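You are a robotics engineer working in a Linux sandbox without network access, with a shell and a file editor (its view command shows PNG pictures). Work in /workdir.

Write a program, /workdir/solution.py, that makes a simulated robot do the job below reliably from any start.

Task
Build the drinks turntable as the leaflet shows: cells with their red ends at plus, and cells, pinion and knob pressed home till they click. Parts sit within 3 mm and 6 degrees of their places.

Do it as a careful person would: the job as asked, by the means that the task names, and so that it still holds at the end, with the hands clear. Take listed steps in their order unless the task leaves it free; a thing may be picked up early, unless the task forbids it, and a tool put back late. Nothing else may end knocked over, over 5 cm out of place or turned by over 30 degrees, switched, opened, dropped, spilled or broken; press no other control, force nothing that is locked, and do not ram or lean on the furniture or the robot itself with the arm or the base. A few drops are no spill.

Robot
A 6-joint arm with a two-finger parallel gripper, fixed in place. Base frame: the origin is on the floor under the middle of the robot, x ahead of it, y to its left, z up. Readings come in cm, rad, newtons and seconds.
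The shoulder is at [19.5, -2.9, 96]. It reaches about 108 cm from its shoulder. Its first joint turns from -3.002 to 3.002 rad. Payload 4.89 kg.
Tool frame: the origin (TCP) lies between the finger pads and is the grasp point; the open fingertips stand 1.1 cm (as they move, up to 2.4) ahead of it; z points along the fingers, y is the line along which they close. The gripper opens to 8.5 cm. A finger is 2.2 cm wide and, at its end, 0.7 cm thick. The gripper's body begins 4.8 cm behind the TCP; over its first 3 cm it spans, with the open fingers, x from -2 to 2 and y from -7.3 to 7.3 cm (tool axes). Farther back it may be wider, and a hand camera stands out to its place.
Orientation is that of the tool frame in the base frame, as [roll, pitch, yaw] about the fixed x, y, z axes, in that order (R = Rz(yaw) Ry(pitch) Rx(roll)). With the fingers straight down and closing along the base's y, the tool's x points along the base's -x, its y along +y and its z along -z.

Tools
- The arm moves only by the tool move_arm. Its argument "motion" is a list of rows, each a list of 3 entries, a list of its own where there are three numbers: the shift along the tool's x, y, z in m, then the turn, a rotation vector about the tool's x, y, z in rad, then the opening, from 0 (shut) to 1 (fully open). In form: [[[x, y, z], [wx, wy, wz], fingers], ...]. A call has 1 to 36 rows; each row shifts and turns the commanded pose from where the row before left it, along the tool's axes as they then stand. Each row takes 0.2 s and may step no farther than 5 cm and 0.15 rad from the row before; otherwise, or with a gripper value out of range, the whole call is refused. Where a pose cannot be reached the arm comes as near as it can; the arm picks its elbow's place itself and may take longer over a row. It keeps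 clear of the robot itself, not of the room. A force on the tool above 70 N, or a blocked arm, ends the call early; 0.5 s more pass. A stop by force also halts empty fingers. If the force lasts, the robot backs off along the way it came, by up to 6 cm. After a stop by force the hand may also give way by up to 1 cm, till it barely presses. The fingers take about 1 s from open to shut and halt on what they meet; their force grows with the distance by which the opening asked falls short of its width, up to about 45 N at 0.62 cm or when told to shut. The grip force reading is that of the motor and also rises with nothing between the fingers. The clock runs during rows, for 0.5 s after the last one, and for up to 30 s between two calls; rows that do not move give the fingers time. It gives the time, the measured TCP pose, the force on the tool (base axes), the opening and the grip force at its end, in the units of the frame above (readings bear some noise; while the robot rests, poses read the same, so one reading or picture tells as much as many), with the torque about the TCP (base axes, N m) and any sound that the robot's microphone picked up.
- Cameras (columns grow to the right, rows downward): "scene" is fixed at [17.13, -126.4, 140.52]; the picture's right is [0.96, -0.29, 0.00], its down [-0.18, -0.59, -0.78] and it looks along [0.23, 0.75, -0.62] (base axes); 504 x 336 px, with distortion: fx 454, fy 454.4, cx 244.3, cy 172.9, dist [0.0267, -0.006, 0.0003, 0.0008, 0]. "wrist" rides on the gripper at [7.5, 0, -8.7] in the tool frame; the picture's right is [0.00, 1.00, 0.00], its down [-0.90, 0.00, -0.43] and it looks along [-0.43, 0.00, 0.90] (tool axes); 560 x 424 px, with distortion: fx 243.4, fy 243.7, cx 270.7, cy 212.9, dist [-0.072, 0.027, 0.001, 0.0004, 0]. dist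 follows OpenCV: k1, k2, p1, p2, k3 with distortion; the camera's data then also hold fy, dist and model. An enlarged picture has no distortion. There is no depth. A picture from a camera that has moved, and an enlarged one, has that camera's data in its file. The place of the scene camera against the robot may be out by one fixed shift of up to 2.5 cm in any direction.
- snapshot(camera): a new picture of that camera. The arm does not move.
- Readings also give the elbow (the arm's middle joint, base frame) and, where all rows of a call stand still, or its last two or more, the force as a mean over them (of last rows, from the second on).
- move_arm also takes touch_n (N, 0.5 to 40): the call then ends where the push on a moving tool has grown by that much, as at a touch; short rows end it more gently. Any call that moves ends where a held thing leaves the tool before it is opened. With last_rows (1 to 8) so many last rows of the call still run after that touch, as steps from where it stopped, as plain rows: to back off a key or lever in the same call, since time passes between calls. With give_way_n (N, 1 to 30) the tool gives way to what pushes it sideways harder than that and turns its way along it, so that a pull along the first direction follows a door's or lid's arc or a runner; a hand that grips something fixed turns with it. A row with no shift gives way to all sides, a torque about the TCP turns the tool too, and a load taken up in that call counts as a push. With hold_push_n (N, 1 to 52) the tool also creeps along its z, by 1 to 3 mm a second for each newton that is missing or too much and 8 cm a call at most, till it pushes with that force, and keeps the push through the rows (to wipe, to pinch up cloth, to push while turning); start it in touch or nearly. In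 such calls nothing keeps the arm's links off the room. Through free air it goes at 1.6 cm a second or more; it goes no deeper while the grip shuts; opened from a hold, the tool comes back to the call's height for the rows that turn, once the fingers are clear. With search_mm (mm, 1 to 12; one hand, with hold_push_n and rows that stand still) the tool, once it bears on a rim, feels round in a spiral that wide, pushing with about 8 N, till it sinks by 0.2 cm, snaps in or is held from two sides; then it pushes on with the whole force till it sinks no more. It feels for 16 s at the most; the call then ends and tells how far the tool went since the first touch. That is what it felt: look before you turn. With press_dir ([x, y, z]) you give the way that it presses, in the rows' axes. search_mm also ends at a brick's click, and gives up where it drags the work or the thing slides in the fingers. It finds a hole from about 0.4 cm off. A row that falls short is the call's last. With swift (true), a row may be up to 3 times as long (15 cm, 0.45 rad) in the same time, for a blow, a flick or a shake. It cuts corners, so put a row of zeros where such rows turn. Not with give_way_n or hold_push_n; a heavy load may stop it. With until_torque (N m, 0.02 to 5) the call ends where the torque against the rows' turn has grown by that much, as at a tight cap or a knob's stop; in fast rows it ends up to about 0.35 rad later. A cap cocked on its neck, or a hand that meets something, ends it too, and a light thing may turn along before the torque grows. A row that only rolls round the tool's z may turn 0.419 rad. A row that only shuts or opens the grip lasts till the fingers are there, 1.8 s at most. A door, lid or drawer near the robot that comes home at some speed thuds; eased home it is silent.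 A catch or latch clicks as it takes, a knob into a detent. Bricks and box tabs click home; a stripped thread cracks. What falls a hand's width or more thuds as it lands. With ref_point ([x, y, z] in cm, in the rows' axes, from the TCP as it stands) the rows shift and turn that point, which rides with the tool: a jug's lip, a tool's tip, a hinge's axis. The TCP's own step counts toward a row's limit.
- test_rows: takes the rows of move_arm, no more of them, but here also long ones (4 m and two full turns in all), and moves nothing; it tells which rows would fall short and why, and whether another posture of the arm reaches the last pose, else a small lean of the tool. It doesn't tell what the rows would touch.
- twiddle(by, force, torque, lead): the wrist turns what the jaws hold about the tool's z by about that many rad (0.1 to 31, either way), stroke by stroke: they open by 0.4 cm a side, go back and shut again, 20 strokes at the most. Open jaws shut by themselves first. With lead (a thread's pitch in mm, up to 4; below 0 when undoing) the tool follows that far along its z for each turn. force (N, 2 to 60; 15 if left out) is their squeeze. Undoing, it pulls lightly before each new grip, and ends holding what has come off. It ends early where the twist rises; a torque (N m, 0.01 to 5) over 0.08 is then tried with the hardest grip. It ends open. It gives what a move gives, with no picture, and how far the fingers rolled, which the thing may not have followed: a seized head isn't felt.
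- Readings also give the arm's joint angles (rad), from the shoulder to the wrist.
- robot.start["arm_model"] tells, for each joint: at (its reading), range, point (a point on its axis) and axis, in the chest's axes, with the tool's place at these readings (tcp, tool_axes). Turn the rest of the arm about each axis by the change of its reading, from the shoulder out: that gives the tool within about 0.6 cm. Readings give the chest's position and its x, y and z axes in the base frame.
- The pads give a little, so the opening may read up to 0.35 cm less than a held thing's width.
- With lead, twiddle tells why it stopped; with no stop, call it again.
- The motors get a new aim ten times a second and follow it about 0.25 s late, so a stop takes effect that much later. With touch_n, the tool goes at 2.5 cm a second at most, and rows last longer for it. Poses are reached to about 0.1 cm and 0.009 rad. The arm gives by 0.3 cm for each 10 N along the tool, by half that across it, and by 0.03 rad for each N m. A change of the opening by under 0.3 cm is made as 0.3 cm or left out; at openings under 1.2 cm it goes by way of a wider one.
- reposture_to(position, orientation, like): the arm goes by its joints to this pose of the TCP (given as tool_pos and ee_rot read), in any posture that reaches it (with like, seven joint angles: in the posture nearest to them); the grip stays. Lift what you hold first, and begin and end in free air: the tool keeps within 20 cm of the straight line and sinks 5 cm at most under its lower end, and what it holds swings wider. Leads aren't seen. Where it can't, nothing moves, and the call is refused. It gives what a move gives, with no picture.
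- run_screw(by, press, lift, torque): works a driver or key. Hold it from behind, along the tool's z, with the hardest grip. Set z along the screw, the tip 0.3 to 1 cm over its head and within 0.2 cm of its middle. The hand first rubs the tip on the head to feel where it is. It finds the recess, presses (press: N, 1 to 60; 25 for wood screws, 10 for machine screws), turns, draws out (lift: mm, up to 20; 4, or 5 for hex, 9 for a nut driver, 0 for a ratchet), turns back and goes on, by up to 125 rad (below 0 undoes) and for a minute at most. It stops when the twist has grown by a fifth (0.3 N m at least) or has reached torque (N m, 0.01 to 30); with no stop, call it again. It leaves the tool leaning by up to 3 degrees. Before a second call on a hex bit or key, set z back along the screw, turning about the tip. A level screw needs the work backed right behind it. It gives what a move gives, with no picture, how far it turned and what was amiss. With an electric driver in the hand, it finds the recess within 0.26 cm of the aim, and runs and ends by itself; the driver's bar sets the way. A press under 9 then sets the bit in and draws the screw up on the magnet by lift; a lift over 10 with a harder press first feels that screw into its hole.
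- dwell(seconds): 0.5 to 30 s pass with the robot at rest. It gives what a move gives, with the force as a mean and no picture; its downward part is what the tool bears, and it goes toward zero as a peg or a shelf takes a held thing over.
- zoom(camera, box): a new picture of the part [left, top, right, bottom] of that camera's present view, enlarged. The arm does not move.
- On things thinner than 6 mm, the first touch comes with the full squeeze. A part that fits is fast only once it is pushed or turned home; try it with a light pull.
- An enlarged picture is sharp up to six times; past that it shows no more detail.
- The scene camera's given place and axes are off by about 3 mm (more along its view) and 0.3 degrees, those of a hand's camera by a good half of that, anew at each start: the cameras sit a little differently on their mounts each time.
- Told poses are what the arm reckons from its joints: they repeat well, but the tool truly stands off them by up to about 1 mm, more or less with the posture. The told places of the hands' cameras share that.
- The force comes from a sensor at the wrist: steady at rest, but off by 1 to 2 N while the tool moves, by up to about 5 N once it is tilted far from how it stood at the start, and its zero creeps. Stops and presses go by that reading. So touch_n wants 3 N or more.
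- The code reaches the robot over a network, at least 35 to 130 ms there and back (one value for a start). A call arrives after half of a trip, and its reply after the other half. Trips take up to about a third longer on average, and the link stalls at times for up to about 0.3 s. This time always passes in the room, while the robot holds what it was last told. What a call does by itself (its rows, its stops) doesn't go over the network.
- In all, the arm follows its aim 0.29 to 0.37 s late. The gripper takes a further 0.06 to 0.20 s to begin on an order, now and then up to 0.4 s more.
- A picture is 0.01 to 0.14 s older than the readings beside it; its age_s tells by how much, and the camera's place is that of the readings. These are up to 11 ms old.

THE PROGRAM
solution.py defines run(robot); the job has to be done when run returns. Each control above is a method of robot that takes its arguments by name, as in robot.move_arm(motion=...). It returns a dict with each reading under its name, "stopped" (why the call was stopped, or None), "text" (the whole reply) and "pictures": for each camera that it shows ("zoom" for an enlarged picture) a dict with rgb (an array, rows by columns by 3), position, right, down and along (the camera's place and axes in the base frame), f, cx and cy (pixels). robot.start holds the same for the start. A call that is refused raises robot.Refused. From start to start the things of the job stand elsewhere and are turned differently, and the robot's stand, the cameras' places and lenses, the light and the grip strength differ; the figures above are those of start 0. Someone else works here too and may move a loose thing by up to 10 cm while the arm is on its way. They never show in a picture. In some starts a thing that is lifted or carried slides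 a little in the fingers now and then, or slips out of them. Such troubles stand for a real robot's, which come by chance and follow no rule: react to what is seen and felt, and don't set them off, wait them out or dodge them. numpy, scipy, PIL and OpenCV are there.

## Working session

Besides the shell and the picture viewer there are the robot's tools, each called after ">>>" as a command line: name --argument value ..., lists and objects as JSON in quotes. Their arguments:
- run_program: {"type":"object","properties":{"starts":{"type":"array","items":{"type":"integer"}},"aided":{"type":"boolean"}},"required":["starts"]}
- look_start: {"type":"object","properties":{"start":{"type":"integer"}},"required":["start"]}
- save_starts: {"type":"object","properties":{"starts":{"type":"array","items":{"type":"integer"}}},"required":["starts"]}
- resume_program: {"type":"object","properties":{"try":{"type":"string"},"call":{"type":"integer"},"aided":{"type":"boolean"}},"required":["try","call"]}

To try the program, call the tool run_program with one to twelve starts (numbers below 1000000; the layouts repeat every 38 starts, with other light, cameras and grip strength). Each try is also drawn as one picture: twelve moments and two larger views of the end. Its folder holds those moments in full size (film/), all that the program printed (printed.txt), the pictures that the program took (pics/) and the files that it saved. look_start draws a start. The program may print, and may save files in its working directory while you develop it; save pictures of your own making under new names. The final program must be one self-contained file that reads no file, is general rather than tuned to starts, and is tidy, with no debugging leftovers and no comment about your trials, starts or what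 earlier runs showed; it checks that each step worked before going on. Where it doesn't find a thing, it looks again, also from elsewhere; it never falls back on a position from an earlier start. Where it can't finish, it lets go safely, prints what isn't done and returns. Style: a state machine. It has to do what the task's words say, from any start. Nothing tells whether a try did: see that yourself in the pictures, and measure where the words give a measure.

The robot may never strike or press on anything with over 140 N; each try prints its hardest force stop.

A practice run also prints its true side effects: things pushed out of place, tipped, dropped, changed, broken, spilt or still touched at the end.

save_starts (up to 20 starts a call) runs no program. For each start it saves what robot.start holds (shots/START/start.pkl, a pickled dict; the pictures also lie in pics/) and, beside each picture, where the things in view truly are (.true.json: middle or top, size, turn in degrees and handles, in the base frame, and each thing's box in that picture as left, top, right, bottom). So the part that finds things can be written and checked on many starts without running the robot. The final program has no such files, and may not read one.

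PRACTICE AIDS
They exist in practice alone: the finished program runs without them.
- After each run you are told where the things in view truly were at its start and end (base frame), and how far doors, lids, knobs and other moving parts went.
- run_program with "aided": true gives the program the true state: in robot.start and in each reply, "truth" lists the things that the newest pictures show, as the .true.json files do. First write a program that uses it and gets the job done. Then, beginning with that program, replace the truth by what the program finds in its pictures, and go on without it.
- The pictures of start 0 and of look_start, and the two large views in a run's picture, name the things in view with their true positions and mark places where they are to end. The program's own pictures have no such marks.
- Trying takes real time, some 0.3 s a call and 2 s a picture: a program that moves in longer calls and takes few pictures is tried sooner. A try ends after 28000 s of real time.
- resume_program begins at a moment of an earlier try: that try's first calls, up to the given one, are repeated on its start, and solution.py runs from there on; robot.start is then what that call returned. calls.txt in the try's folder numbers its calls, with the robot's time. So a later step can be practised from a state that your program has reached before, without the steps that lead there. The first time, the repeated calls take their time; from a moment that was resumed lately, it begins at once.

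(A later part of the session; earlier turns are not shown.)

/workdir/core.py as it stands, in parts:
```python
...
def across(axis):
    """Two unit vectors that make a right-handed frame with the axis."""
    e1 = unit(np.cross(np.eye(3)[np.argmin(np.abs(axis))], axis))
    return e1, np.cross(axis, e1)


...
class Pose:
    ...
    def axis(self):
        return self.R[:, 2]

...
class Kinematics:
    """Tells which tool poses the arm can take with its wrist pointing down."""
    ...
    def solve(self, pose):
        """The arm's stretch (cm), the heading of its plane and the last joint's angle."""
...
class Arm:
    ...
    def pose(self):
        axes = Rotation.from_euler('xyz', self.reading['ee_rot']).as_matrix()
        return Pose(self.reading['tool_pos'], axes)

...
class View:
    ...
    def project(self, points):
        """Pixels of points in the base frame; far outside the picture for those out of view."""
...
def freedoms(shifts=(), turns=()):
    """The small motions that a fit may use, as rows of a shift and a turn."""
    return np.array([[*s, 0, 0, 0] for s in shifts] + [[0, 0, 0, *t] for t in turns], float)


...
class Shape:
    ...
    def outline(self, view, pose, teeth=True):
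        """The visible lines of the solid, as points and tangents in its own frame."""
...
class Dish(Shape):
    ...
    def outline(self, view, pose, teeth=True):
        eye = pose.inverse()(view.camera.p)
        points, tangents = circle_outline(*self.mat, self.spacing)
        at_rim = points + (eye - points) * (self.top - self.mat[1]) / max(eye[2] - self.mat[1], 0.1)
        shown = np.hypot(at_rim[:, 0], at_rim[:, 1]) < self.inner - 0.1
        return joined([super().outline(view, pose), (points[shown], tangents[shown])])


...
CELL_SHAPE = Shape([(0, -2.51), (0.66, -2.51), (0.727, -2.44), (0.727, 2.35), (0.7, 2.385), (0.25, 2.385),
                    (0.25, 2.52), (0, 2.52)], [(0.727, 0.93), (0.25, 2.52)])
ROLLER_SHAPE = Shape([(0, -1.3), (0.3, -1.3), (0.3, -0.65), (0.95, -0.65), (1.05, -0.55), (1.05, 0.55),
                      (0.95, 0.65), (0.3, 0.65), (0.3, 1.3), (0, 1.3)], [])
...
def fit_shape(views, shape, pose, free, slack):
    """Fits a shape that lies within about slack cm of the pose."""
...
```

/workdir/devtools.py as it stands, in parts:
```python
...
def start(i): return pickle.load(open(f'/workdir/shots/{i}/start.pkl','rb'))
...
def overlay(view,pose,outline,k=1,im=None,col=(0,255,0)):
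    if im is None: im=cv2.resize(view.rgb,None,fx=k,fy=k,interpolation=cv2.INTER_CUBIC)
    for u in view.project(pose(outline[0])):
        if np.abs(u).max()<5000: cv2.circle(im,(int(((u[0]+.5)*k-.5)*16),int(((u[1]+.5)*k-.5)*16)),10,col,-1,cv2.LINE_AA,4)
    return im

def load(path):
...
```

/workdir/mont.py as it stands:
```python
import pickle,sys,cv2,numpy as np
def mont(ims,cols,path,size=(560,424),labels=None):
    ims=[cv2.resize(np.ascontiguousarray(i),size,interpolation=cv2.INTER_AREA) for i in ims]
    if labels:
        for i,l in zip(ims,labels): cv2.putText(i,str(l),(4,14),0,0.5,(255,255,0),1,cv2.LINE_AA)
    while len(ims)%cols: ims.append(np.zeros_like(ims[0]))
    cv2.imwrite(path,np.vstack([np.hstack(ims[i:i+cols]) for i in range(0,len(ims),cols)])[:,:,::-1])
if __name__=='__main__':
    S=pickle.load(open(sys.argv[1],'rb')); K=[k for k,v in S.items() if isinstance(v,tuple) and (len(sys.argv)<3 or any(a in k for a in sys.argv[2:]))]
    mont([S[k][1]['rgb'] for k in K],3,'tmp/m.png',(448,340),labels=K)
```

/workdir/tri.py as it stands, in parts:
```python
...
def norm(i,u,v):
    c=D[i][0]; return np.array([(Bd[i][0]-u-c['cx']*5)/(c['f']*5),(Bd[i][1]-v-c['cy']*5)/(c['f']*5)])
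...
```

>>> run_program --starts '[2,4,6,9,18,27,33,7]' --aided true

```text
start 2: the program ran to its end; ended at 95 s after 64 calls; force stops 0; side effects: none; picture: runs/017_start2/film.png
truly, at the start (base frame, cm): turntable base middle [49.9, -58.3, 76.4], turned 86.0 degrees; large gear middle [33.4, -40.7, 75.2], turned 94.0 degrees; blue gear middle [26.5, -47.5, 75.0], turned 35.0 degrees; orange roller middle [45.2, -44.1, 75.5], turned -175.0 degrees; orange roller middle [50.6, -43.6, 75.5], turned 5.0 degrees; orange roller middle [56.3, -43.1, 75.5], turned -175.0 degrees; orange roller middle [61.9, -42.6, 75.5], turned -175.0 degrees; turntable platter middle [37.1, -83.0, 75.6], turned 38.0 degrees; brass pinion middle [34.5, -53.4, 75.0], turned -80.0 degrees; speed knob middle [32.9, -59.4, 75.0], turned -61.0 degrees; battery cell middle [43.0, -35.9, 75.2], turned 15.0 degrees; battery cell middle [62.1, -38.5, 75.2], turned -180.0 degrees; carton inner wall middle [41.5, -22.9, 74.1], turned to 0.0 degrees (shut 90.0, open 0.0); carton wall top middle [41.5, -20.7, 74.1], turned to 0.0 degrees (shut 90.0, open 0.0); carton front wall middle [41.5, -18.5, 74.1], turned to -0.0 degrees (shut 90.0, open 0.0); carton left front ear middle [31.5, -18.6, 74.1], turned to 0.0 degrees (shut 90.0, open 0.0)
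truly, at the end (base frame, cm): turntable base middle [49.9, -58.3, 76.4], turned 86.0 degrees; large gear middle [33.4, -40.7, 75.2], turned 94.0 degrees; blue gear middle [26.5, -47.5, 75.0], turned 35.0 degrees; orange roller middle [45.2, -44.1, 75.5], turned -175.0 degrees; orange roller middle [50.6, -43.6, 75.5], turned 5.0 degrees; orange roller middle [56.3, -43.1, 75.5], turned -175.0 degrees; orange roller middle [61.9, -42.6, 75.5], turned -175.0 degrees; turntable platter middle [37.1, -83.0, 75.6], turned 38.0 degrees; brass pinion middle [34.5, -53.4, 75.0], turned -80.0 degrees; speed knob middle [32.9, -59.4, 75.0], turned -61.0 degrees; battery cell middle [43.0, -35.9, 75.2], turned 15.0 degrees; battery cell middle [62.1, -38.5, 75.2], turned -180.0 degrees; parts board middle [53.1, -39.3, 74.3], turned -85.0 degrees; carton right front ear middle [51.5, -18.6, 74.1], turned to 0.0 degrees (shut 90.0, open 0.0); carton inner wall middle [41.5, -22.9, 74.1], turned to 0.0 degrees (shut 90.0, open 0.0); yellow tin middle [59.5, -11.5, 75.3], turned -90.0 degrees
truly, parts that move: carton inner wall turns from 90 (shut) to 0 (open) degrees: 0 at the start, 0 to 0 on the way, 0 at the end; carton wall top turns from 90 (shut) to 0 (open) degrees: 0 at the start, 0 to 0 on the way, 0 at the end; carton front wall turns from 90 (shut) to 0 (open) degrees: -0 at the start, -0 to -0 on the way, -0 at the end; carton left front ear turns from 90 (shut) to 0 (open) degrees: 0 at the start, 0 to 0 on the way, 0 at the end; carton right front ear turns from 90 (shut) to 0 (open) degrees: 0 at the start, 0 to 0 on the way, 0 at the end

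start 4: the program ran to its end; ended at 96 s after 64 calls; force stops 0; side effects: none; picture: runs/017_start4/film.png
truly, at the start (base frame, cm): turntable base middle [35.5, -64.6, 76.4], turned 179.0 degrees; large gear middle [61.8, -45.0, 75.2], turned 122.0 degrees; blue gear middle [33.9, -42.9, 75.0], turned 180.0 degrees; orange roller middle [49.5, -55.7, 75.5], turned 91.0 degrees; orange roller middle [49.6, -61.1, 75.5], turned -89.0 degrees; orange roller middle [49.7, -66.9, 75.5], turned 91.0 degrees; orange roller middle [49.7, -72.5, 75.5], turned 91.0 degrees; turntable platter middle [8.8, -61.3, 75.6], turned 138.0 degrees; brass pinion middle [42.4, -47.6, 75.0], turned 107.0 degrees; speed knob middle [30.7, -48.5, 75.0], turned -121.0 degrees; battery cell middle [52.0, -51.5, 75.0], turned -106.0 degrees; battery cell middle [52.5, -80.4, 74.7], turned -90.0 degrees; snow screen middle [-10.5, -52.2, 75.1], turned 180.0 degrees; brass bearing middle [-20.5, -47.5, 74.8], turned -180.0 degrees; brass bearing middle [-20.5, -54.0, 74.8], turned -180.0 degrees; snow drawer middle [-10.5, -70.0, 76.6], turned 180.0 degrees
truly, at the end (base frame, cm): turntable base middle [35.5, -64.6, 76.4], turned 179.0 degrees; large gear middle [61.8, -45.0, 75.2], turned 122.0 degrees; blue gear middle [33.9, -42.9, 75.0], turned 180.0 degrees; orange roller middle [49.5, -55.7, 75.5], turned 91.0 degrees; orange roller middle [49.6, -61.1, 75.5], turned -89.0 degrees; orange roller middle [49.7, -66.9, 75.5], turned 91.0 degrees; orange roller middle [49.7, -72.5, 75.5], turned 91.0 degrees; turntable platter middle [8.8, -61.3, 75.6], turned 138.0 degrees; brass pinion middle [42.4, -47.6, 75.0], turned 107.0 degrees; speed knob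 middle [30.7, -48.5, 75.0], turned -121.0 degrees; battery cell middle [52.0, -51.5, 75.0], turned -106.0 degrees; battery cell middle [52.5, -80.4, 74.7], turned -90.0 degrees; parts board middle [53.6, -63.9, 74.3], turned -179.0 degrees; carton right front ear middle [76.4, -66.5, 74.1], turned to 0.0 degrees (shut 90.0, open 0.0); leaflet middle [22.6, -91.0, 87.3], turned -174.0 degrees; carton inner wall middle [72.1, -56.5, 74.1], turned to 0.0 degrees (shut 90.0, open 0.0)
truly, parts that move: carton inner wall turns from 90 (shut) to 0 (open) degrees: 0 at the start, 0 to 0 on the way, 0 at the end; carton right front ear turns from 90 (shut) to 0 (open) degrees: 0 at the start, 0 to 0 on the way, 0 at the end; carton wall top turns from 90 (shut) to 0 (open) degrees: 0 at the start, 0 to 0 on the way, 0 at the end; carton left front ear turns from 90 (shut) to 0 (open) degrees: 0 at the start, 0 to 0 on the way, 0 at the end; carton front wall turns from 90 (shut) to 0 (open) degrees: -0 at the start, -0 to -0 on the way, -0 at the end

start 6: the program ran to its end; ended at 85 s after 64 calls; force stops 0; side effects: none; picture: runs/017_start6/film.png
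truly, at the start (base frame, cm): turntable base middle [51.5, -73.2, 76.4], turned -90.0 degrees; large gear middle [30.3, -46.9, 75.2], turned -101.0 degrees; blue gear middle [29.1, -60.6, 75.0], turned 53.0 degrees; orange roller middle [37.6, -59.1, 75.5], turned -179.0 degrees; orange roller middle [43.1, -59.0, 75.5], turned 1.0 degrees; orange roller middle [48.8, -58.9, 75.5], turned -179.0 degrees; orange roller middle [54.4, -58.8, 75.5], turned -179.0 degrees; turntable platter middle [42.0, -94.8, 75.6], turned -169.0 degrees; brass pinion middle [36.2, -71.1, 75.0], turned 152.0 degrees; speed knob middle [35.8, -78.1, 75.0], turned -83.0 degrees; battery cell middle [33.9, -46.6, 74.7], turned 53.0 degrees; battery cell middle [59.8, -43.1, 74.7], turned 134.0 degrees; leaflet middle [76.9, -20.5, 87.3], turned -90.0 degrees; yellow tin middle [59.5, -26.5, 75.3], turned -90.0 degrees; purple flask middle [59.5, -13.0, 75.3], turned 0.0 degrees; carton right side middle [51.6, -24.1, 74.1], turned to 0.0 degrees (shut 90.0, open 0.0)
truly, at the end (base frame, cm): turntable base middle [51.9, -79.9, 76.4], turned -92.0 degrees; blue gear middle [29.1, -60.6, 75.0], turned 53.0 degrees; orange roller middle [37.6, -59.1, 75.5], turned -179.0 degrees; orange roller middle [43.1, -59.0, 75.5], turned 1.0 degrees; orange roller middle [48.8, -58.9, 75.5], turned -179.0 degrees; orange roller middle [54.4, -58.8, 75.5], turned -179.0 degrees; turntable platter middle [42.0, -94.8, 75.6], turned -169.0 degrees; brass pinion middle [36.2, -71.1, 75.0], turned 152.0 degrees; speed knob middle [35.8, -78.1, 75.0], turned -83.0 degrees; battery cell middle [33.9, -46.6, 74.7], turned 53.0 degrees; battery cell middle [59.8, -43.1, 74.7], turned 134.0 degrees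; leaflet middle [77.4, -70.2, 87.3], turned -89.0 degrees; parts board middle [45.9, -55.0, 74.3], turned -89.0 degrees; snow drawer middle [55.0, -120.5, 76.6], turned -90.0 degrees
truly, parts that move: carton right side turns from 90 (shut) to 0 (open) degrees: 0 at the start, 0 to 0 on the way, 0 at the end; carton inner wall turns from 90 (shut) to 0 (open) degrees: 0 at the start, 0 to 0 on the way, 0 at the end; carton wall top turns from 90 (shut) to 0 (open) degrees: 0 at the start, 0 to 0 on the way, 0 at the end; carton right front ear turns from 90 (shut) to 0 (open) degrees: 0 at the start, 0 to 0 on the way, 0 at the end; carton left front ear turns from 90 (shut) to 0 (open) degrees: 0 at the start, 0 to 0 on the way, 0 at the end; carton front wall turns from 90 (shut) to 0 (open) degrees: -0 at the start, -0 to -0 on the way, -0 at the end

start 9: the program ran to its end; ended at 99 s after 64 calls; force stops 1, the hardest at 70 N; side effects: none; picture: runs/017_start9/film.png
truly, at the start (base frame, cm): turntable base middle [79.9, -1.3, 76.4], turned -145.0 degrees; large gear middle [58.5, -7.7, 75.2], turned 60.0 degrees; blue gear middle [47.8, 6.8, 75.0], turned -72.0 degrees; orange roller middle [60.9, 5.8, 75.5], turned -135.0 degrees; orange roller middle [64.8, 9.6, 75.5], turned 45.0 degrees; orange roller middle [68.9, 13.7, 75.5], turned -135.0 degrees; orange roller middle [72.8, 17.7, 75.5], turned -135.0 degrees; turntable platter middle [95.9, -23.4, 75.6], turned -42.0 degrees; brass pinion middle [63.7, -5.0, 75.0], turned -64.0 degrees; speed knob middle [66.0, -17.3, 75.0], turned -60.0 degrees; battery cell middle [54.8, 18.9, 74.7], turned -67.0 degrees; battery cell middle [62.5, 21.5, 75.2], turned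 -102.0 degrees; parts board middle [64.0, 14.5, 74.3], turned -45.0 degrees; carton inner wall middle [45.6, 20.2, 74.1], turned to 0.0 degrees (shut 90.0, open 0.0); carton left front ear middle [35.4, 16.2, 74.1], turned to 0.0 degrees (shut 90.0, open 0.0); carton wall top middle [44.0, 21.8, 74.1], turned to 0.0 degrees (shut 90.0, open 0.0)
truly, at the end (base frame, cm): turntable base middle [79.9, -1.2, 76.4], turned -145.0 degrees; large gear middle [58.5, -7.7, 75.2], turned 60.0 degrees; blue gear middle [47.8, 6.8, 75.0], turned -72.0 degrees; orange roller middle [60.9, 5.8, 75.5], turned -135.0 degrees; orange roller middle [64.8, 9.6, 75.5], turned 45.0 degrees; orange roller middle [68.9, 13.7, 75.5], turned -135.0 degrees; orange roller middle [72.8, 17.7, 75.5], turned -135.0 degrees; turntable platter middle [95.9, -23.4, 75.6], turned -42.0 degrees; brass pinion middle [63.7, -5.0, 75.0], turned -64.0 degrees; speed knob middle [66.0, -17.3, 75.0], turned -60.0 degrees; battery cell middle [54.8, 18.9, 74.7], turned -67.0 degrees; battery cell middle [62.5, 21.5, 75.2], turned -102.0 degrees; parts board middle [64.0, 14.5, 74.3], turned -45.0 degrees; carton right front ear middle [49.6, 30.4, 74.1], turned to 0.0 degrees (shut 90.0, open 0.0); carton inner wall middle [45.6, 20.2, 74.1], turned to 0.0 degrees (shut 90.0, open 0.0); carton wall top middle [44.0, 21.8, 74.1], turned to 0.0 degrees (shut 90.0, open 0.0)
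truly, parts that move: carton inner wall turns from 90 (shut) to 0 (open) degrees: 0 at the start, 0 to 0 on the way, 0 at the end; carton left front ear turns from 90 (shut) to 0 (open) degrees: 0 at the start, 0 to 0 on the way, 0 at the end; carton wall top turns from 90 (shut) to 0 (open) degrees: 0 at the start, 0 to 0 on the way, 0 at the end; carton front wall turns from 90 (shut) to 0 (open) degrees: -0 at the start, -0 to -0 on the way, -0 at the end; carton right front ear turns from 90 (shut) to 0 (open) degrees: 0 at the start, 0 to 0 on the way, 0 at the end

start 18: the program ran to its end; ended at 98 s after 64 calls; force stops 0; side effects: none; picture: runs/017_start18/film.png
truly, at the start (base frame, cm): turntable base middle [43.5, -69.8, 76.4], turned -99.0 degrees; large gear middle [29.3, -50.4, 75.2], turned 75.0 degrees; blue gear middle [23.3, -56.0, 75.0], turned -26.0 degrees; orange roller middle [37.2, -54.0, 75.5], turned -180.0 degrees; orange roller middle [42.6, -54.0, 75.5], turned 0.0 degrees; orange roller middle [48.4, -54.0, 75.5], turned -180.0 degrees; orange roller middle [54.0, -54.0, 75.5], turned -180.0 degrees; turntable platter middle [47.3, -94.7, 75.6], turned 68.0 degrees; brass pinion middle [23.8, -60.9, 75.0], turned -170.0 degrees; speed knob middle [27.1, -74.0, 75.0], turned 105.0 degrees; battery cell middle [44.6, -44.2, 75.2], turned -72.0 degrees; battery cell middle [64.2, -49.3, 74.7], turned 149.0 degrees
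truly, at the end (base frame, cm): turntable base middle [43.5, -69.8, 76.4], turned -99.0 degrees; large gear middle [29.3, -50.4, 75.2], turned 75.0 degrees; blue gear middle [23.3, -56.0, 75.0], turned -26.0 degrees; orange roller middle [37.2, -54.0, 75.5], turned -180.0 degrees; orange roller middle [42.6, -54.0, 75.5], turned 0.0 degrees; orange roller middle [48.4, -54.0, 75.5], turned -180.0 degrees; orange roller middle [54.0, -54.0, 75.5], turned -180.0 degrees; turntable platter middle [47.3, -94.7, 75.6], turned 68.0 degrees; brass pinion middle [23.8, -60.9, 75.0], turned -170.0 degrees; speed knob middle [27.1, -74.0, 75.0], turned 105.0 degrees; battery cell middle [44.6, -44.2, 75.2], turned -72.0 degrees; battery cell middle [64.2, -49.3, 74.7], turned 149.0 degrees; parts board middle [45.5, -50.0, 74.3], turned -90.0 degrees; leaflet middle [71.2, -75.1, 87.3], turned -90.0 degrees; carton right front ear middle [46.5, -28.6, 74.1], turned to 0.0 degrees (shut 90.0, open 0.0); yellow tin middle [54.5, -21.5, 75.3], turned -90.0 degrees
truly, parts that move: carton inner wall turns from 90 (shut) to 0 (open) degrees: 0 at the start, 0 to 0 on the way, 0 at the end; carton wall top turns from 90 (shut) to 0 (open) degrees: 0 at the start, 0 to 0 on the way, 0 at the end; carton front wall turns from 90 (shut) to 0 (open) degrees: -0 at the start, -0 to -0 on the way, -0 at the end; carton left front ear turns from 90 (shut) to 0 (open) degrees: 0 at the start, 0 to 0 on the way, 0 at the end; carton right front ear turns from 90 (shut) to 0 (open) degrees: 0 at the start, 0 to 0 on the way, 0 at the end

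start 27: the program ran to its end; ended at 99 s after 64 calls; force stops 0; side effects: none; picture: runs/017_start27/film.png
truly, at the start (base frame, cm): turntable base middle [56.4, -62.7, 76.4], turned -77.0 degrees; large gear middle [39.3, -46.5, 75.2], turned -62.0 degrees; blue gear middle [33.3, -56.2, 75.0], turned 31.0 degrees; orange roller middle [48.6, -47.0, 75.5], turned -175.0 degrees; orange roller middle [54.0, -46.5, 75.5], turned 5.0 degrees; orange roller middle [59.7, -45.9, 75.5], turned -175.0 degrees; orange roller middle [65.3, -45.4, 75.5], turned -175.0 degrees; turntable platter middle [58.4, -86.2, 75.6], turned -12.0 degrees; brass pinion middle [38.0, -61.2, 75.0], turned 145.0 degrees; speed knob middle [39.4, -65.8, 75.0], turned 120.0 degrees; battery cell middle [53.4, -39.4, 75.3], turned 33.0 degrees; battery cell middle [72.1, -45.1, 74.7], turned -90.0 degrees; carton right front ear middle [56.5, -18.6, 74.1], turned to 0.0 degrees (shut 90.0, open 0.0); yellow tin middle [64.5, -11.5, 75.3], turned -90.0 degrees; carton right side middle [56.6, -9.1, 74.1], turned to 0.0 degrees (shut 90.0, open 0.0); carton front wall middle [46.5, -18.5, 74.1], turned to -0.0 degrees (shut 90.0, open 0.0)
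truly, at the end (base frame, cm): turntable base middle [56.4, -62.7, 76.4], turned -77.0 degrees; large gear middle [39.3, -46.5, 75.2], turned -62.0 degrees; blue gear middle [33.3, -56.2, 75.0], turned 31.0 degrees; orange roller middle [48.6, -47.0, 75.5], turned -175.0 degrees; orange roller middle [54.0, -46.5, 75.5], turned 5.0 degrees; orange roller middle [59.7, -45.9, 75.5], turned -175.0 degrees; orange roller middle [65.3, -45.4, 75.5], turned -175.0 degrees; turntable platter middle [58.4, -86.2, 75.6], turned -12.0 degrees; brass pinion middle [38.0, -61.2, 75.0], turned 145.0 degrees; speed knob middle [39.4, -65.8, 75.0], turned 120.0 degrees; battery cell middle [53.4, -39.4, 75.3], turned 33.0 degrees; battery cell middle [72.1, -45.1, 74.7], turned -90.0 degrees; parts board middle [56.5, -42.2, 74.3], turned -85.0 degrees; leaflet middle [85.1, -69.5, 87.3], turned -82.0 degrees; carton right front ear middle [56.5, -18.6, 74.1], turned to 0.0 degrees (shut 90.0, open 0.0); carton inner wall middle [46.5, -22.9, 74.1], turned to 0.0 degrees (shut 90.0, open 0.0)
truly, parts that move: carton right front ear turns from 90 (shut) to 0 (open) degrees: 0 at the start, 0 to 0 on the way, 0 at the end; carton right side turns from 90 (shut) to 0 (open) degrees: 0 at the start, 0 to 0 on the way, 0 at the end; carton front wall turns from 90 (shut) to 0 (open) degrees: -0 at the start, -0 to -0 on the way, -0 at the end; carton inner wall turns from 90 (shut) to 0 (open) degrees: 0 at the start, 0 to 0 on the way, 0 at the end; carton wall top turns from 90 (shut) to 0 (open) degrees: 0 at the start, 0 to 0 on the way, 0 at the end; carton left front ear turns from 90 (shut) to 0 (open) degrees: 0 at the start, 0 to 0 on the way, 0 at the end

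start 33: the program ran to its end; ended at 103 s after 64 calls; force stops 0; side effects: none; picture: runs/017_start33/film.png
truly, at the start (base frame, cm): turntable base middle [42.3, -68.7, 76.4], turned -88.0 degrees; large gear middle [28.4, -43.7, 75.2], turned 141.0 degrees; blue gear middle [24.5, -55.0, 75.0], turned -25.0 degrees; orange roller middle [37.2, -54.0, 75.5], turned -180.0 degrees; orange roller middle [42.6, -54.0, 75.5], turned 0.0 degrees; orange roller middle [48.4, -54.0, 75.5], turned -180.0 degrees; orange roller middle [54.0, -54.0, 75.5], turned -180.0 degrees; turntable platter middle [38.9, -93.2, 75.6], turned 139.0 degrees; brass pinion middle [30.2, -55.2, 75.0], turned 94.0 degrees; speed knob middle [24.4, -73.4, 75.0], turned 85.0 degrees; battery cell middle [50.6, -45.1, 75.3], turned 138.0 degrees; battery cell middle [57.6, -65.9, 74.7], turned -71.0 degrees; parts board middle [45.5, -50.0, 74.3], turned -90.0 degrees; carton right front ear middle [46.5, -28.6, 74.1], turned to 0.0 degrees (shut 90.0, open 0.0); carton inner wall middle [36.5, -32.9, 74.1], turned to 0.0 degrees (shut 90.0, open 0.0); yellow tin middle [54.5, -21.5, 75.3], turned -90.0 degrees
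truly, at the end (base frame, cm): turntable base middle [42.3, -68.7, 76.4], turned -88.0 degrees; large gear middle [28.4, -43.7, 75.2], turned 141.0 degrees; blue gear middle [24.5, -55.0, 75.0], turned -25.0 degrees; orange roller middle [37.2, -54.0, 75.5], turned -180.0 degrees; orange roller middle [42.6, -54.0, 75.5], turned 0.0 degrees; orange roller middle [48.4, -54.0, 75.5], turned -180.0 degrees; orange roller middle [54.0, -54.0, 75.5], turned -180.0 degrees; turntable platter middle [38.9, -93.2, 75.6], turned 139.0 degrees; brass pinion middle [30.2, -55.2, 75.0], turned 94.0 degrees; speed knob middle [24.4, -73.4, 75.0], turned 85.0 degrees; battery cell middle [50.6, -45.1, 75.3], turned 138.0 degrees; battery cell middle [57.6, -65.9, 74.7], turned -71.0 degrees; leaflet middle [72.8, -67.5, 87.3], turned -88.0 degrees; parts board middle [45.5, -50.0, 74.3], turned -90.0 degrees; carton right front ear middle [46.5, -28.6, 74.1], turned to 0.0 degrees (shut 90.0, open 0.0); carton inner wall middle [36.5, -32.9, 74.1], turned to 0.0 degrees (shut 90.0, open 0.0)
truly, parts that move: carton right front ear turns from 90 (shut) to 0 (open) degrees: 0 at the start, 0 to 0 on the way, 0 at the end; carton inner wall turns from 90 (shut) to 0 (open) degrees: 0 at the start, 0 to 0 on the way, 0 at the end; carton wall top turns from 90 (shut) to 0 (open) degrees: 0 at the start, 0 to 0 on the way, 0 at the end; carton front wall turns from 90 (shut) to 0 (open) degrees: -0 at the start, -0 to -0 on the way, -0 at the end; carton left front ear turns from 90 (shut) to 0 (open) degrees: 0 at the start, 0 to 0 on the way, 0 at the end

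start 7: the program ran to its end; ended at 99 s after 64 calls; force stops 0; side effects: none; picture: runs/017_start7/film.png
truly, at the start (base frame, cm): turntable base middle [50.4, -71.8, 76.4], turned -96.0 degrees; large gear middle [30.0, -57.0, 75.2], turned 8.0 degrees; blue gear middle [32.9, -67.4, 75.0], turned -127.0 degrees; orange roller middle [42.2, -54.0, 75.5], turned -180.0 degrees; orange roller middle [47.6, -54.0, 75.5], turned 0.0 degrees; orange roller middle [53.4, -54.0, 75.5], turned -180.0 degrees; orange roller middle [59.0, -54.0, 75.5], turned -180.0 degrees; turntable platter middle [42.4, -94.6, 75.6], turned -179.0 degrees; brass pinion middle [35.5, -59.1, 75.0], turned -180.0 degrees; speed knob middle [29.1, -77.3, 75.0], turned -71.0 degrees; battery cell middle [50.9, -41.1, 74.7], turned -13.0 degrees; battery cell middle [59.4, -44.0, 75.2], turned 151.0 degrees; leaflet middle [76.9, -15.5, 87.3], turned -90.0 degrees; purple flask middle [59.5, -8.0, 75.3], turned 0.0 degrees; yellow tin middle [59.5, -21.5, 75.3], turned -90.0 degrees; carton right back ear middle [51.5, -9.9, 74.1], turned to 0.0 degrees (shut 90.0, open 0.0)
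truly, at the end (base frame, cm): turntable base middle [50.4, -71.8, 76.4], turned -96.0 degrees; large gear middle [30.0, -57.0, 75.2], turned 8.0 degrees; blue gear middle [32.9, -67.4, 75.0], turned -127.0 degrees; orange roller middle [42.2, -54.0, 75.5], turned -180.0 degrees; orange roller middle [47.6, -54.0, 75.5], turned 0.0 degrees; orange roller middle [53.4, -54.0, 75.5], turned -180.0 degrees; orange roller middle [59.0, -54.0, 75.5], turned -180.0 degrees; turntable platter middle [42.4, -94.6, 75.6], turned -179.0 degrees; brass pinion middle [35.5, -59.1, 75.0], turned -180.0 degrees; speed knob middle [29.1, -77.3, 75.0], turned -71.0 degrees; battery cell middle [50.9, -41.1, 74.7], turned -13.0 degrees; battery cell middle [59.4, -44.0, 75.2], turned 151.0 degrees; parts board middle [50.5, -50.0, 74.3], turned -90.0 degrees; carton right front ear middle [51.5, -28.6, 74.1], turned to 0.0 degrees (shut 90.0, open 0.0); carton inner wall middle [41.5, -32.9, 74.1], turned to 0.0 degrees (shut 90.0, open 0.0); yellow tin middle [59.5, -21.5, 75.3], turned -90.0 degrees
truly, parts that move: carton right back ear turns from 90 (shut) to 0 (open) degrees: 0 at the start, 0 to 0 on the way, 0 at the end; carton inner wall turns from 90 (shut) to 0 (open) degrees: 0 at the start, 0 to 0 on the way, 0 at the end; carton wall top turns from 90 (shut) to 0 (open) degrees: 0 at the start, 0 to 0 on the way, 0 at the end; carton front wall turns from 90 (shut) to 0 (open) degrees: -0 at the start, -0 to -0 on the way, -0 at the end; carton left front ear turns from 90 (shut) to 0 (open) degrees: 0 at the start, 0 to 0 on the way, 0 at the end; carton right front ear turns from 90 (shut) to 0 (open) degrees: 0 at the start, 0 to 0 on the way, 0 at the end
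```

```bash
cd /workdir && cat runs/017_start9/log.txt | cut -c1-200; tail -22 runs/017_start9/calls.txt | cut -c1-260; echo; cat runs/017_start6/log.txt | cut -c1-200; grep -n -i "stop\|short" runs/017_start6/calls.txt | cut -c1-300
```

```text
rough [81.26 -3.55 76.8 ] -144.5 0.8571428571428571
base [81.387 -3.609 76.495] -144.65 1.0 116
base [81.52  -3.622 76.574] -144.6 0.92 116
base [81.44  -3.215 76.502] -144.68 0.98 98
base [81.09  -3.371 76.492] -144.67 1.0 116
calib [ 7.512e+00  5.000e-03 -8.796e+00] [-0.066 -0.01  -0.127] [ 0.0002  0.0008 -0.0001] [ 7.625  0.172 -9.063] [81.393 -3.392 76.892] -144.63 0.35571285172606726
    [-0.011 -0.009 -0.003] -0.01 1.0
    [ 0.014  0.006 -0.013] 0.05 0.9137931034482759
    [ 0.     0.003 -0.005] -0.04 0.9795918367346939
    [ 0.001 -0.002 -0.009] -0.03 1.0
43 69.3 s move_arm
44 69.4 s zoom
45 73.4 s move_arm
46 73.4 s zoom
47 75.6 s move_arm
48 75.7 s zoom
49 79.0 s move_arm
50 79.1 s zoom
51 81.7 s move_arm
52 82.0 s zoom
53 84.7 s move_arm
54 84.8 s zoom
55 87.4 s move_arm
56 87.4 s zoom
57 91.2 s move_arm
58 91.3 s zoom
59 93.8 s move_arm
60 93.9 s zoom
61 96.5 s move_arm
62 96.5 s zoom
63 99.1 s move_arm
64 99.2 s zoom

rough [ 53.7  -73.27  76.8 ] -89.0 0.9142857142857143
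base [ 53.785 -73.308  76.798] -89.6 1.0 116
base [ 53.79  -73.319  76.754] -89.6 1.0 116
base [ 54.202 -73.392  76.803] -89.63 1.0 116
base [ 54.069 -72.974  76.811] -89.65 0.98 94
calib [ 7.513 -0.009 -8.667] [-0.026 -0.053  0.002] [0.0005 0.0015 0.0006] [ 7.497  0.209 -8.64 ] [ 54.078 -73.187  76.781] -89.68 0.3095825194320586
    [0.007 0.    0.003] 0.02 1.0
    [-0.002 -0.007 -0.008] -0.0 1.0
    [-0.003 -0.001 -0.002] 0.01 1.0
    [ 0.001  0.01  -0.011] -0.01 0.9789473684210527
```

View /workdir/runs/017_start9/film.png

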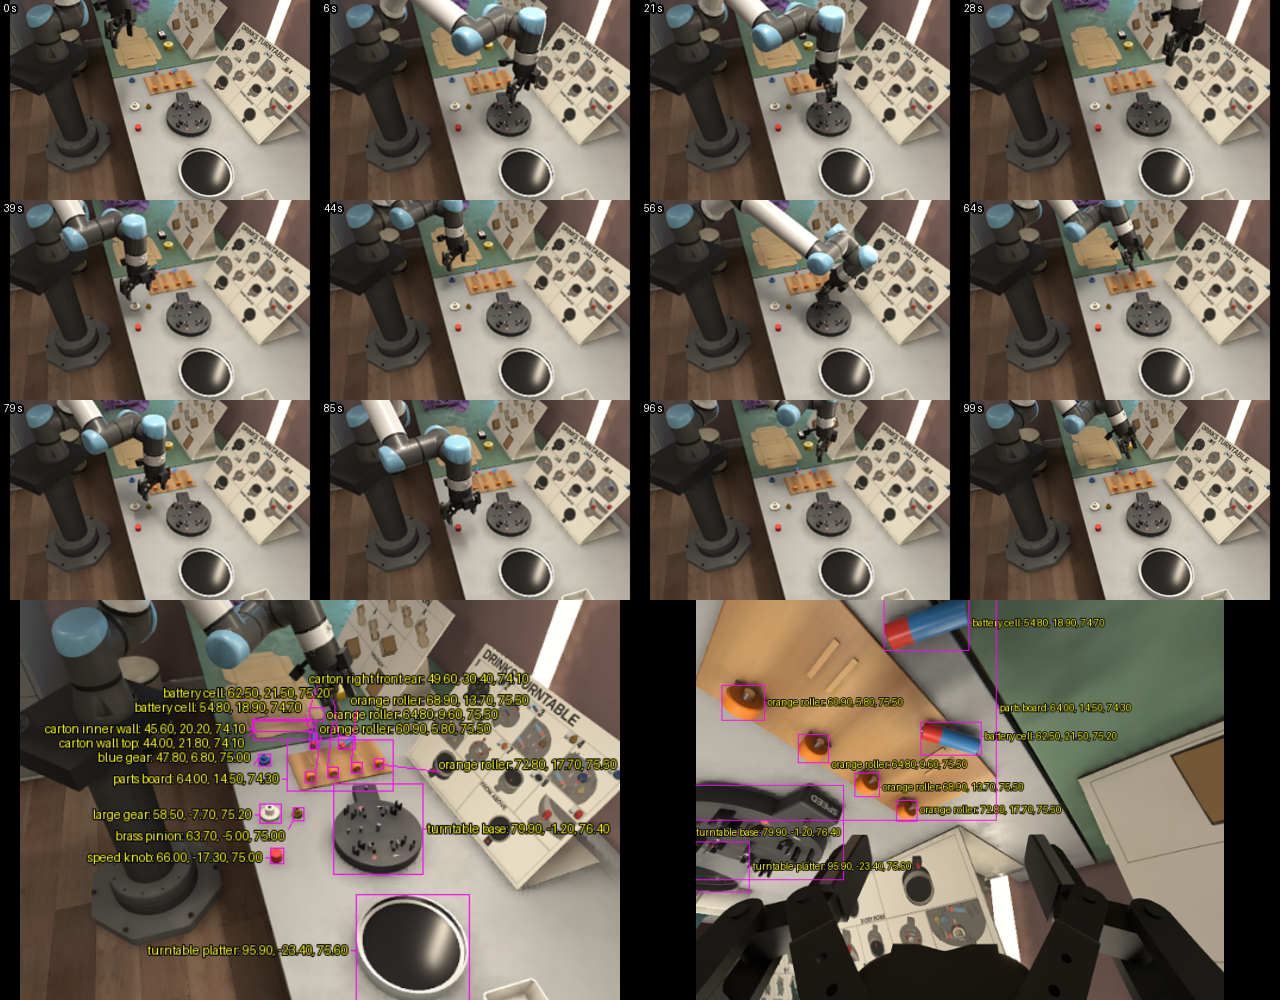

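```bash
cd /workdir && python3 - <<'P'
from devtools import *
for i in (9,6):
    S=load(f'runs/017_start{i}/save.pkl'); print(i)
    K=Kinematics(start(i))
    for v in S['over']: print('  over',v.tool.p.round(1),v.tool.axis.round(2),round(K.solve(v.tool)[0],1))
    for t,V in S['close']:
        for v in V:
            c=np.array(t['centre']); print('  ',t['name'][:12],c,v.tool.p.round(1),v.tool.axis.round(2),round(K.solve(v.tool)[0],1),v.project(c).round(),round(np.linalg.norm(v.camera.p-c),1))
P
sed -n 14,44p runs/017_start9/calls.txt | grep move | tr '\n' ';'
```

```text
9
  over [ 88.2  -5.1 108.5] [ 0.04 -0.01 -1.  ] 79.1
  over [ 77.8  -2.8 108.7] [ 0.  0. -1.] 70.9
  over [ 76.8  -7.4 108.6] [-0.  0. -1.] 70.4
  over [ 73.   -1.6 108.7] [ 0. -0. -1.] 66.8
  over [ 62.3   0.8 108.6] [ 0. -0. -1.] 57.9
   large gear [58.5 -7.7 75.2] [62.1 -9.4 85.9] [ 0.  0. -1.] 47.4 [278. 210.] 20.0
   large gear [58.5 -7.7 75.2] [57.5 -7.5 86.6] [ 0.4  -0.17 -0.9 ] 31.8 [280. 212.] 20.1
   blue gear [47.8  6.8 75. ] [51.7  6.  85.7] [ 0.  0. -1.] 36.8 [278. 213.] 20.1
   blue gear [47.8  6.8 75. ] [44.8  7.  90.1] [ 0.62 -0.1  -0.77] 15.5 [278. 210.] 22.7
   orange rolle [60.9  5.8 75.5] [68.6  4.4 78. ] [-0.59  0.09 -0.8 ] 68.1 [281. 215.] 16.0
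   orange rolle [60.9  5.8 75.5] [65.1  4.9 81.6] [-0.19  0.04 -0.98] 53.8 [280. 210.] 16.5
   orange rolle [64.8  9.6 75.5] [73.2  7.9 78. ] [-0.57  0.03 -0.82] 72.3 [280. 213.] 16.1
   orange rolle [64.8  9.6 75.5] [68.4  8.8 79.5] [-0.18  0.07 -0.98] 56.8 [278. 212.] 14.5
   orange rolle [68.9 13.7 75.5] [77.2 12.4 78. ] [-0.56  0.08 -0.83] 76.4 [278. 217.] 16.1
   orange rolle [68.9 13.7 75.5] [67.9 13.5 86.9] [ 0.43  0.   -0.9 ] 43.3 [277. 209.] 20.1
   orange rolle [72.8 17.7 75.5] [76.9 17.8 86.1] [-0.  0. -1.] 63.5 [279. 210.] 20.0
   orange rolle [72.8 17.7 75.5] [71.9 17.4 86.9] [ 0.43  0.03 -0.9 ] 48.0 [278. 207.] 20.0
   turntable pl [ 95.9 -23.4  75.6] [ 96.  -23.7  92.3] [ 0.14 -0.06 -0.99] 80.6 [280. 212.] 26.0
   turntable pl [ 95.9 -23.4  75.6] [ 91.7 -21.9  91.8] [ 0.4  -0.16 -0.9 ] 69.3 [279. 211.] 26.0
   brass pinion [63.7 -5.  75. ] [67.5 -6.4 85.7] [-0.  0. -1.] 52.3 [279. 210.] 20.1
   brass pinion [63.7 -5.  75. ] [62.7 -4.9 86.4] [ 0.41 -0.14 -0.9 ] 36.6 [279. 207.] 20.1
   speed knob [ 66.  -17.3  75. ] [ 69.4 -19.4  85.6] [-0.  0. -1.] 56.7 [279. 212.] 20.0
   speed knob [ 66.  -17.3  75. ] [ 65.  -17.   86.4] [ 0.38 -0.21 -0.9 ] 41.2 [280. 209.] 20.1
   battery cell [54.8 18.9 74.7] [58.9 19.2 85.4] [-0.  0. -1.] 46.7 [281. 211.] 20.1
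   battery cell [54.8 18.9 74.7] [53.9 18.6 86.2] [ 0.43  0.05 -0.9 ] 31.0 [278. 211.] 20.1
   battery cell [62.5 21.5 75.2] [66.6 21.9 86. ] [-0.  0. -1.] 54.9 [279. 211.] 20.2
   battery cell [62.5 21.5 75.2] [61.6 21.2 86.6] [ 0.43  0.06 -0.9 ] 39.3 [278. 210.] 20.1
6
  over [ 50.7 -73.  105.4] [ 0. -0. -1.] 81.7
  over [ 50.4 -72.8 106.5] [ 0.01 -0.01 -1.  ] 81.6
  over [ 50.8 -68.2 106.5] [ 0.01 -0.   -1.  ] 78.4
  over [ 53.  -71.7 106.8] [ 0.04 -0.01 -1.  ] 81.6
  over [ 53.2 -71.7 106.7] [ 0.04 -0.02 -1.  ] 81.7
   large gear [ 30.3 -46.9  75.2] [ 65.8 -61.9  84.3] [ 0.04 -0.02 -1.  ] 74.9 [281. 563.] 49.1
   large gear [ 30.3 -46.9  75.2] [ 67.6 -62.4  88.2] [-0.13  0.04 -0.99] 81.6 [283. 209.] 53.1
   blue gear [ 29.1 -60.6  75. ] [ 52.7 -52.7  81.9] [ 0.28 -0.11 -0.95] 53.3 [276. 574.] 33.2
   blue gear [ 29.1 -60.6  75. ] [ 57.1 -54.6  84. ] [-0.13  0.07 -0.99] 68.3 [278. 213.] 39.6
   orange rolle [ 37.6 -59.1  75.5] [ 49.3 -61.2  82.3] [ 0.29 -0.1  -0.95] 58.4 [278. 212.] 23.9
   orange rolle [ 37.6 -59.1  75.5] [ 53.8 -62.4  84.4] [-0.14  0.02 -0.99] 71.3 [279. 211.] 30.1
   orange rolle [ 43.1 -59.   75.5] [ 46.4 -66.3  82. ] [ 0.28 -0.1  -0.95] 61.5 [279. 207.] 20.3
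   orange rolle [ 43.1 -59.   75.5] [ 51.2 -67.   84.1] [-0.16 -0.02 -0.99] 72.5 [282. 209.] 25.0
   orange rolle [ 48.8 -58.9  75.5] [ 43.5 -71.5  81.7] [ 0.28 -0.1  -0.95] 65.0 [278. 210.] 20.9
   orange rolle [ 48.8 -58.9  75.5] [ 48.3 -71.9  83.8] [-0.16 -0.05 -0.99] 74.3 [281. 211.] 22.4
   orange rolle [ 54.4 -58.8  75.5] [ 40.7 -76.6  81.4] [ 0.28 -0.1  -0.95] 68.5 [-238.  124.] 25.4
   orange rolle [ 54.4 -58.8  75.5] [ 45.5 -76.6  83.5] [-0.16 -0.08 -0.98] 76.2 [-360.  240.] 23.5
   turntable pl [ 42.  -94.8  75.6] [ 23.6 -48.4  79.4] [-0.09  0.02 -1.  ] 41.8 [ 9002297. -6275592.] 46.4
   turntable pl [ 42.  -94.8  75.6] [ 24.4 -48.7  79.5] [-0.14  0.04 -0.99] 43.3 [ 9007470. -5936302.] 45.7
   brass pinion [ 36.2 -71.1  75. ] [ 40.4 -53.7  78.4] [ 0.28 -0.1  -0.95] 46.9 [533. 207.] 22.7
   brass pinion [ 36.2 -71.1  75. ] [ 45.  -55.2  80.5] [-0.14  0.04 -0.99] 59.8 [281. 210.] 25.0
   speed knob [ 35.8 -78.1  75. ] [ 34.9 -49.7  76.4] [ 0.28 -0.1  -0.95] 40.7 [1449.  186.] 29.3
   speed knob [ 35.8 -78.1  75. ] [ 39.5 -51.4  78.5] [-0.14  0.05 -0.99] 53.3 [1454.  226.] 28.6
   battery cell [ 33.9 -46.6  74.7] [ 61.5 -64.4  85.4] [ 0.28 -0.1  -0.96] 68.7 [278. 832.] 42.8
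   battery cell [ 33.9 -46.6  74.7] [ 65.9 -65.4  87.5] [-0.13  0.   -0.99] 81.6 [283. 210.] 49.8
   battery cell [ 59.8 -43.1  74.7] [ 54.5 -81.2  89.6] [ 0.16 -0.08 -0.98] 81.7 [-715.  229.] 44.8
   battery cell [ 59.8 -43.1  74.7] [ 53.8 -80.7  93.7] [ 0.17 -0.08 -0.98] 81.7 [-509.  224.] 46.8
15 31.6 s move_arm;17 33.5 s move_arm;19 35.5 s move_arm;21 38.7 s move_arm;23 41.4 s move_arm;25 44.4 s move_arm;27 46.9 s move_arm;29 51.1 s move_arm;31 53.5 s move_arm;33 56.2 s move_arm;35 58.6 s move_arm;37 60.6 s move_arm;39 64.4 s move_arm;41 66.8 s move_arm;43 69.3 s move_arm;
```

View /workdir/runs/017_start6/film.png

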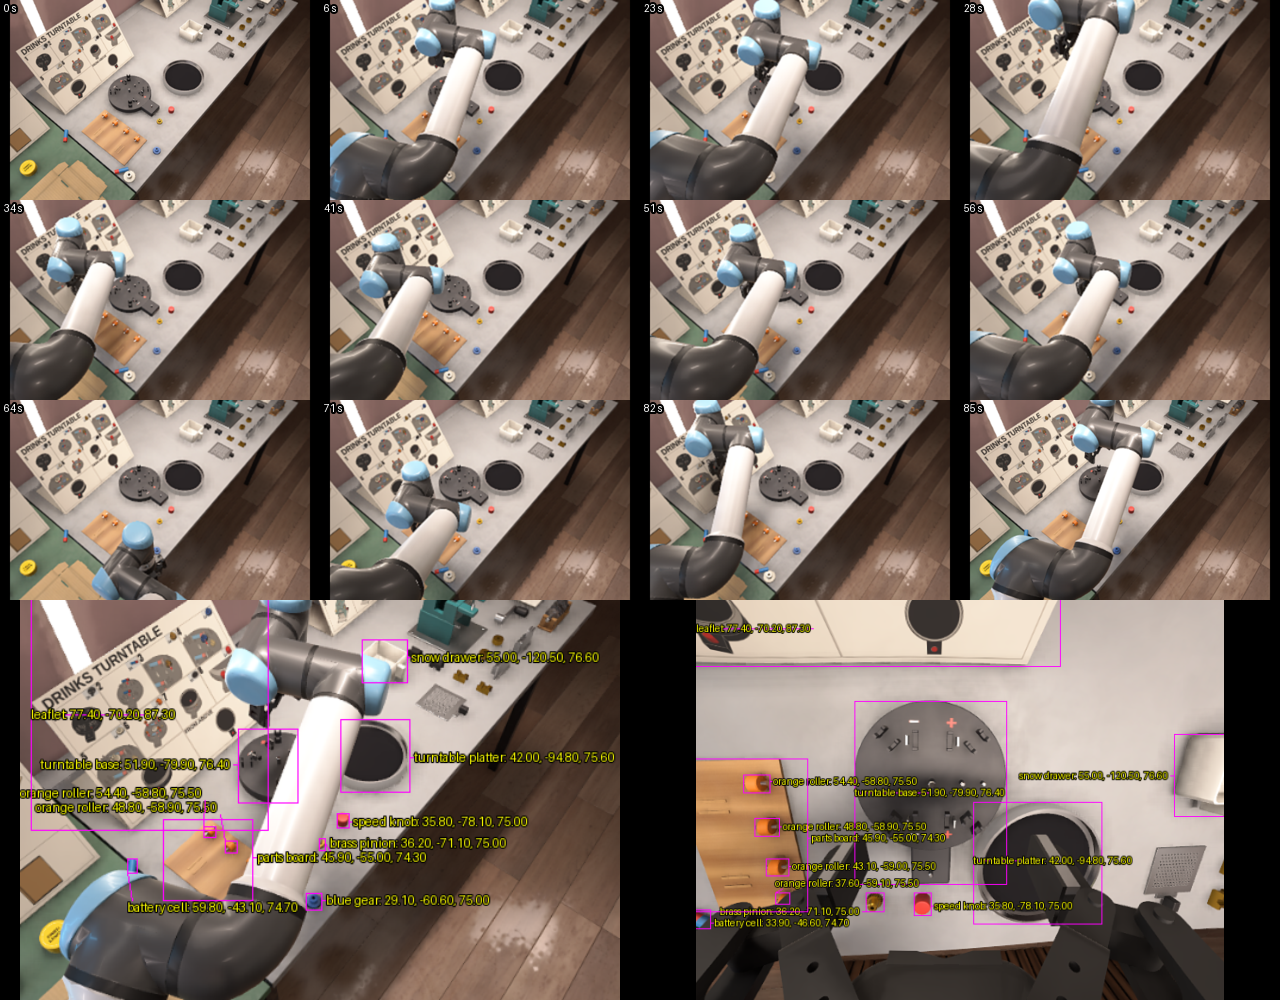

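```bash
cd /workdir && python3 - <<'P'
from devtools import *
ims=[];L=[]
for i,k in ((2,1),(4,1),(9,1),(18,1),(27,0),(33,1),(33,4),(7,1),(7,4)):
    S=load(f'runs/017_start{i}/save.pkl'); ims.append(S['over'][k].rgb); L.append((i,k))
mont(ims,3,'tmp/m.png',(560,424),labels=L)
S=load('runs/015_start0/save.pkl'); ims=[]
for k,sh in (('cloc1',CELL_SHAPE),([k for k in S if k.startswith('loc')][6],ROLLER_SHAPE)):
    V,g=S[k]; d=g.axis
    f=fit_shape(V,sh,g,freedoms(np.eye(3),across(d)),0.4); print(k,f.pose.p,f.support)
    ims+=[overlay(v,f.pose,sh.outline(v,f.pose),2) for v in V]
mont(ims,2,'tmp/n.png',(800,606))
P
```

```text
cloc1 [ 50.23880249 -35.43844755  75.16938661] 0.78419452887538
loc42 [ 59.25072565 -43.32112001  75.46973448] 0.7186147186147186
```

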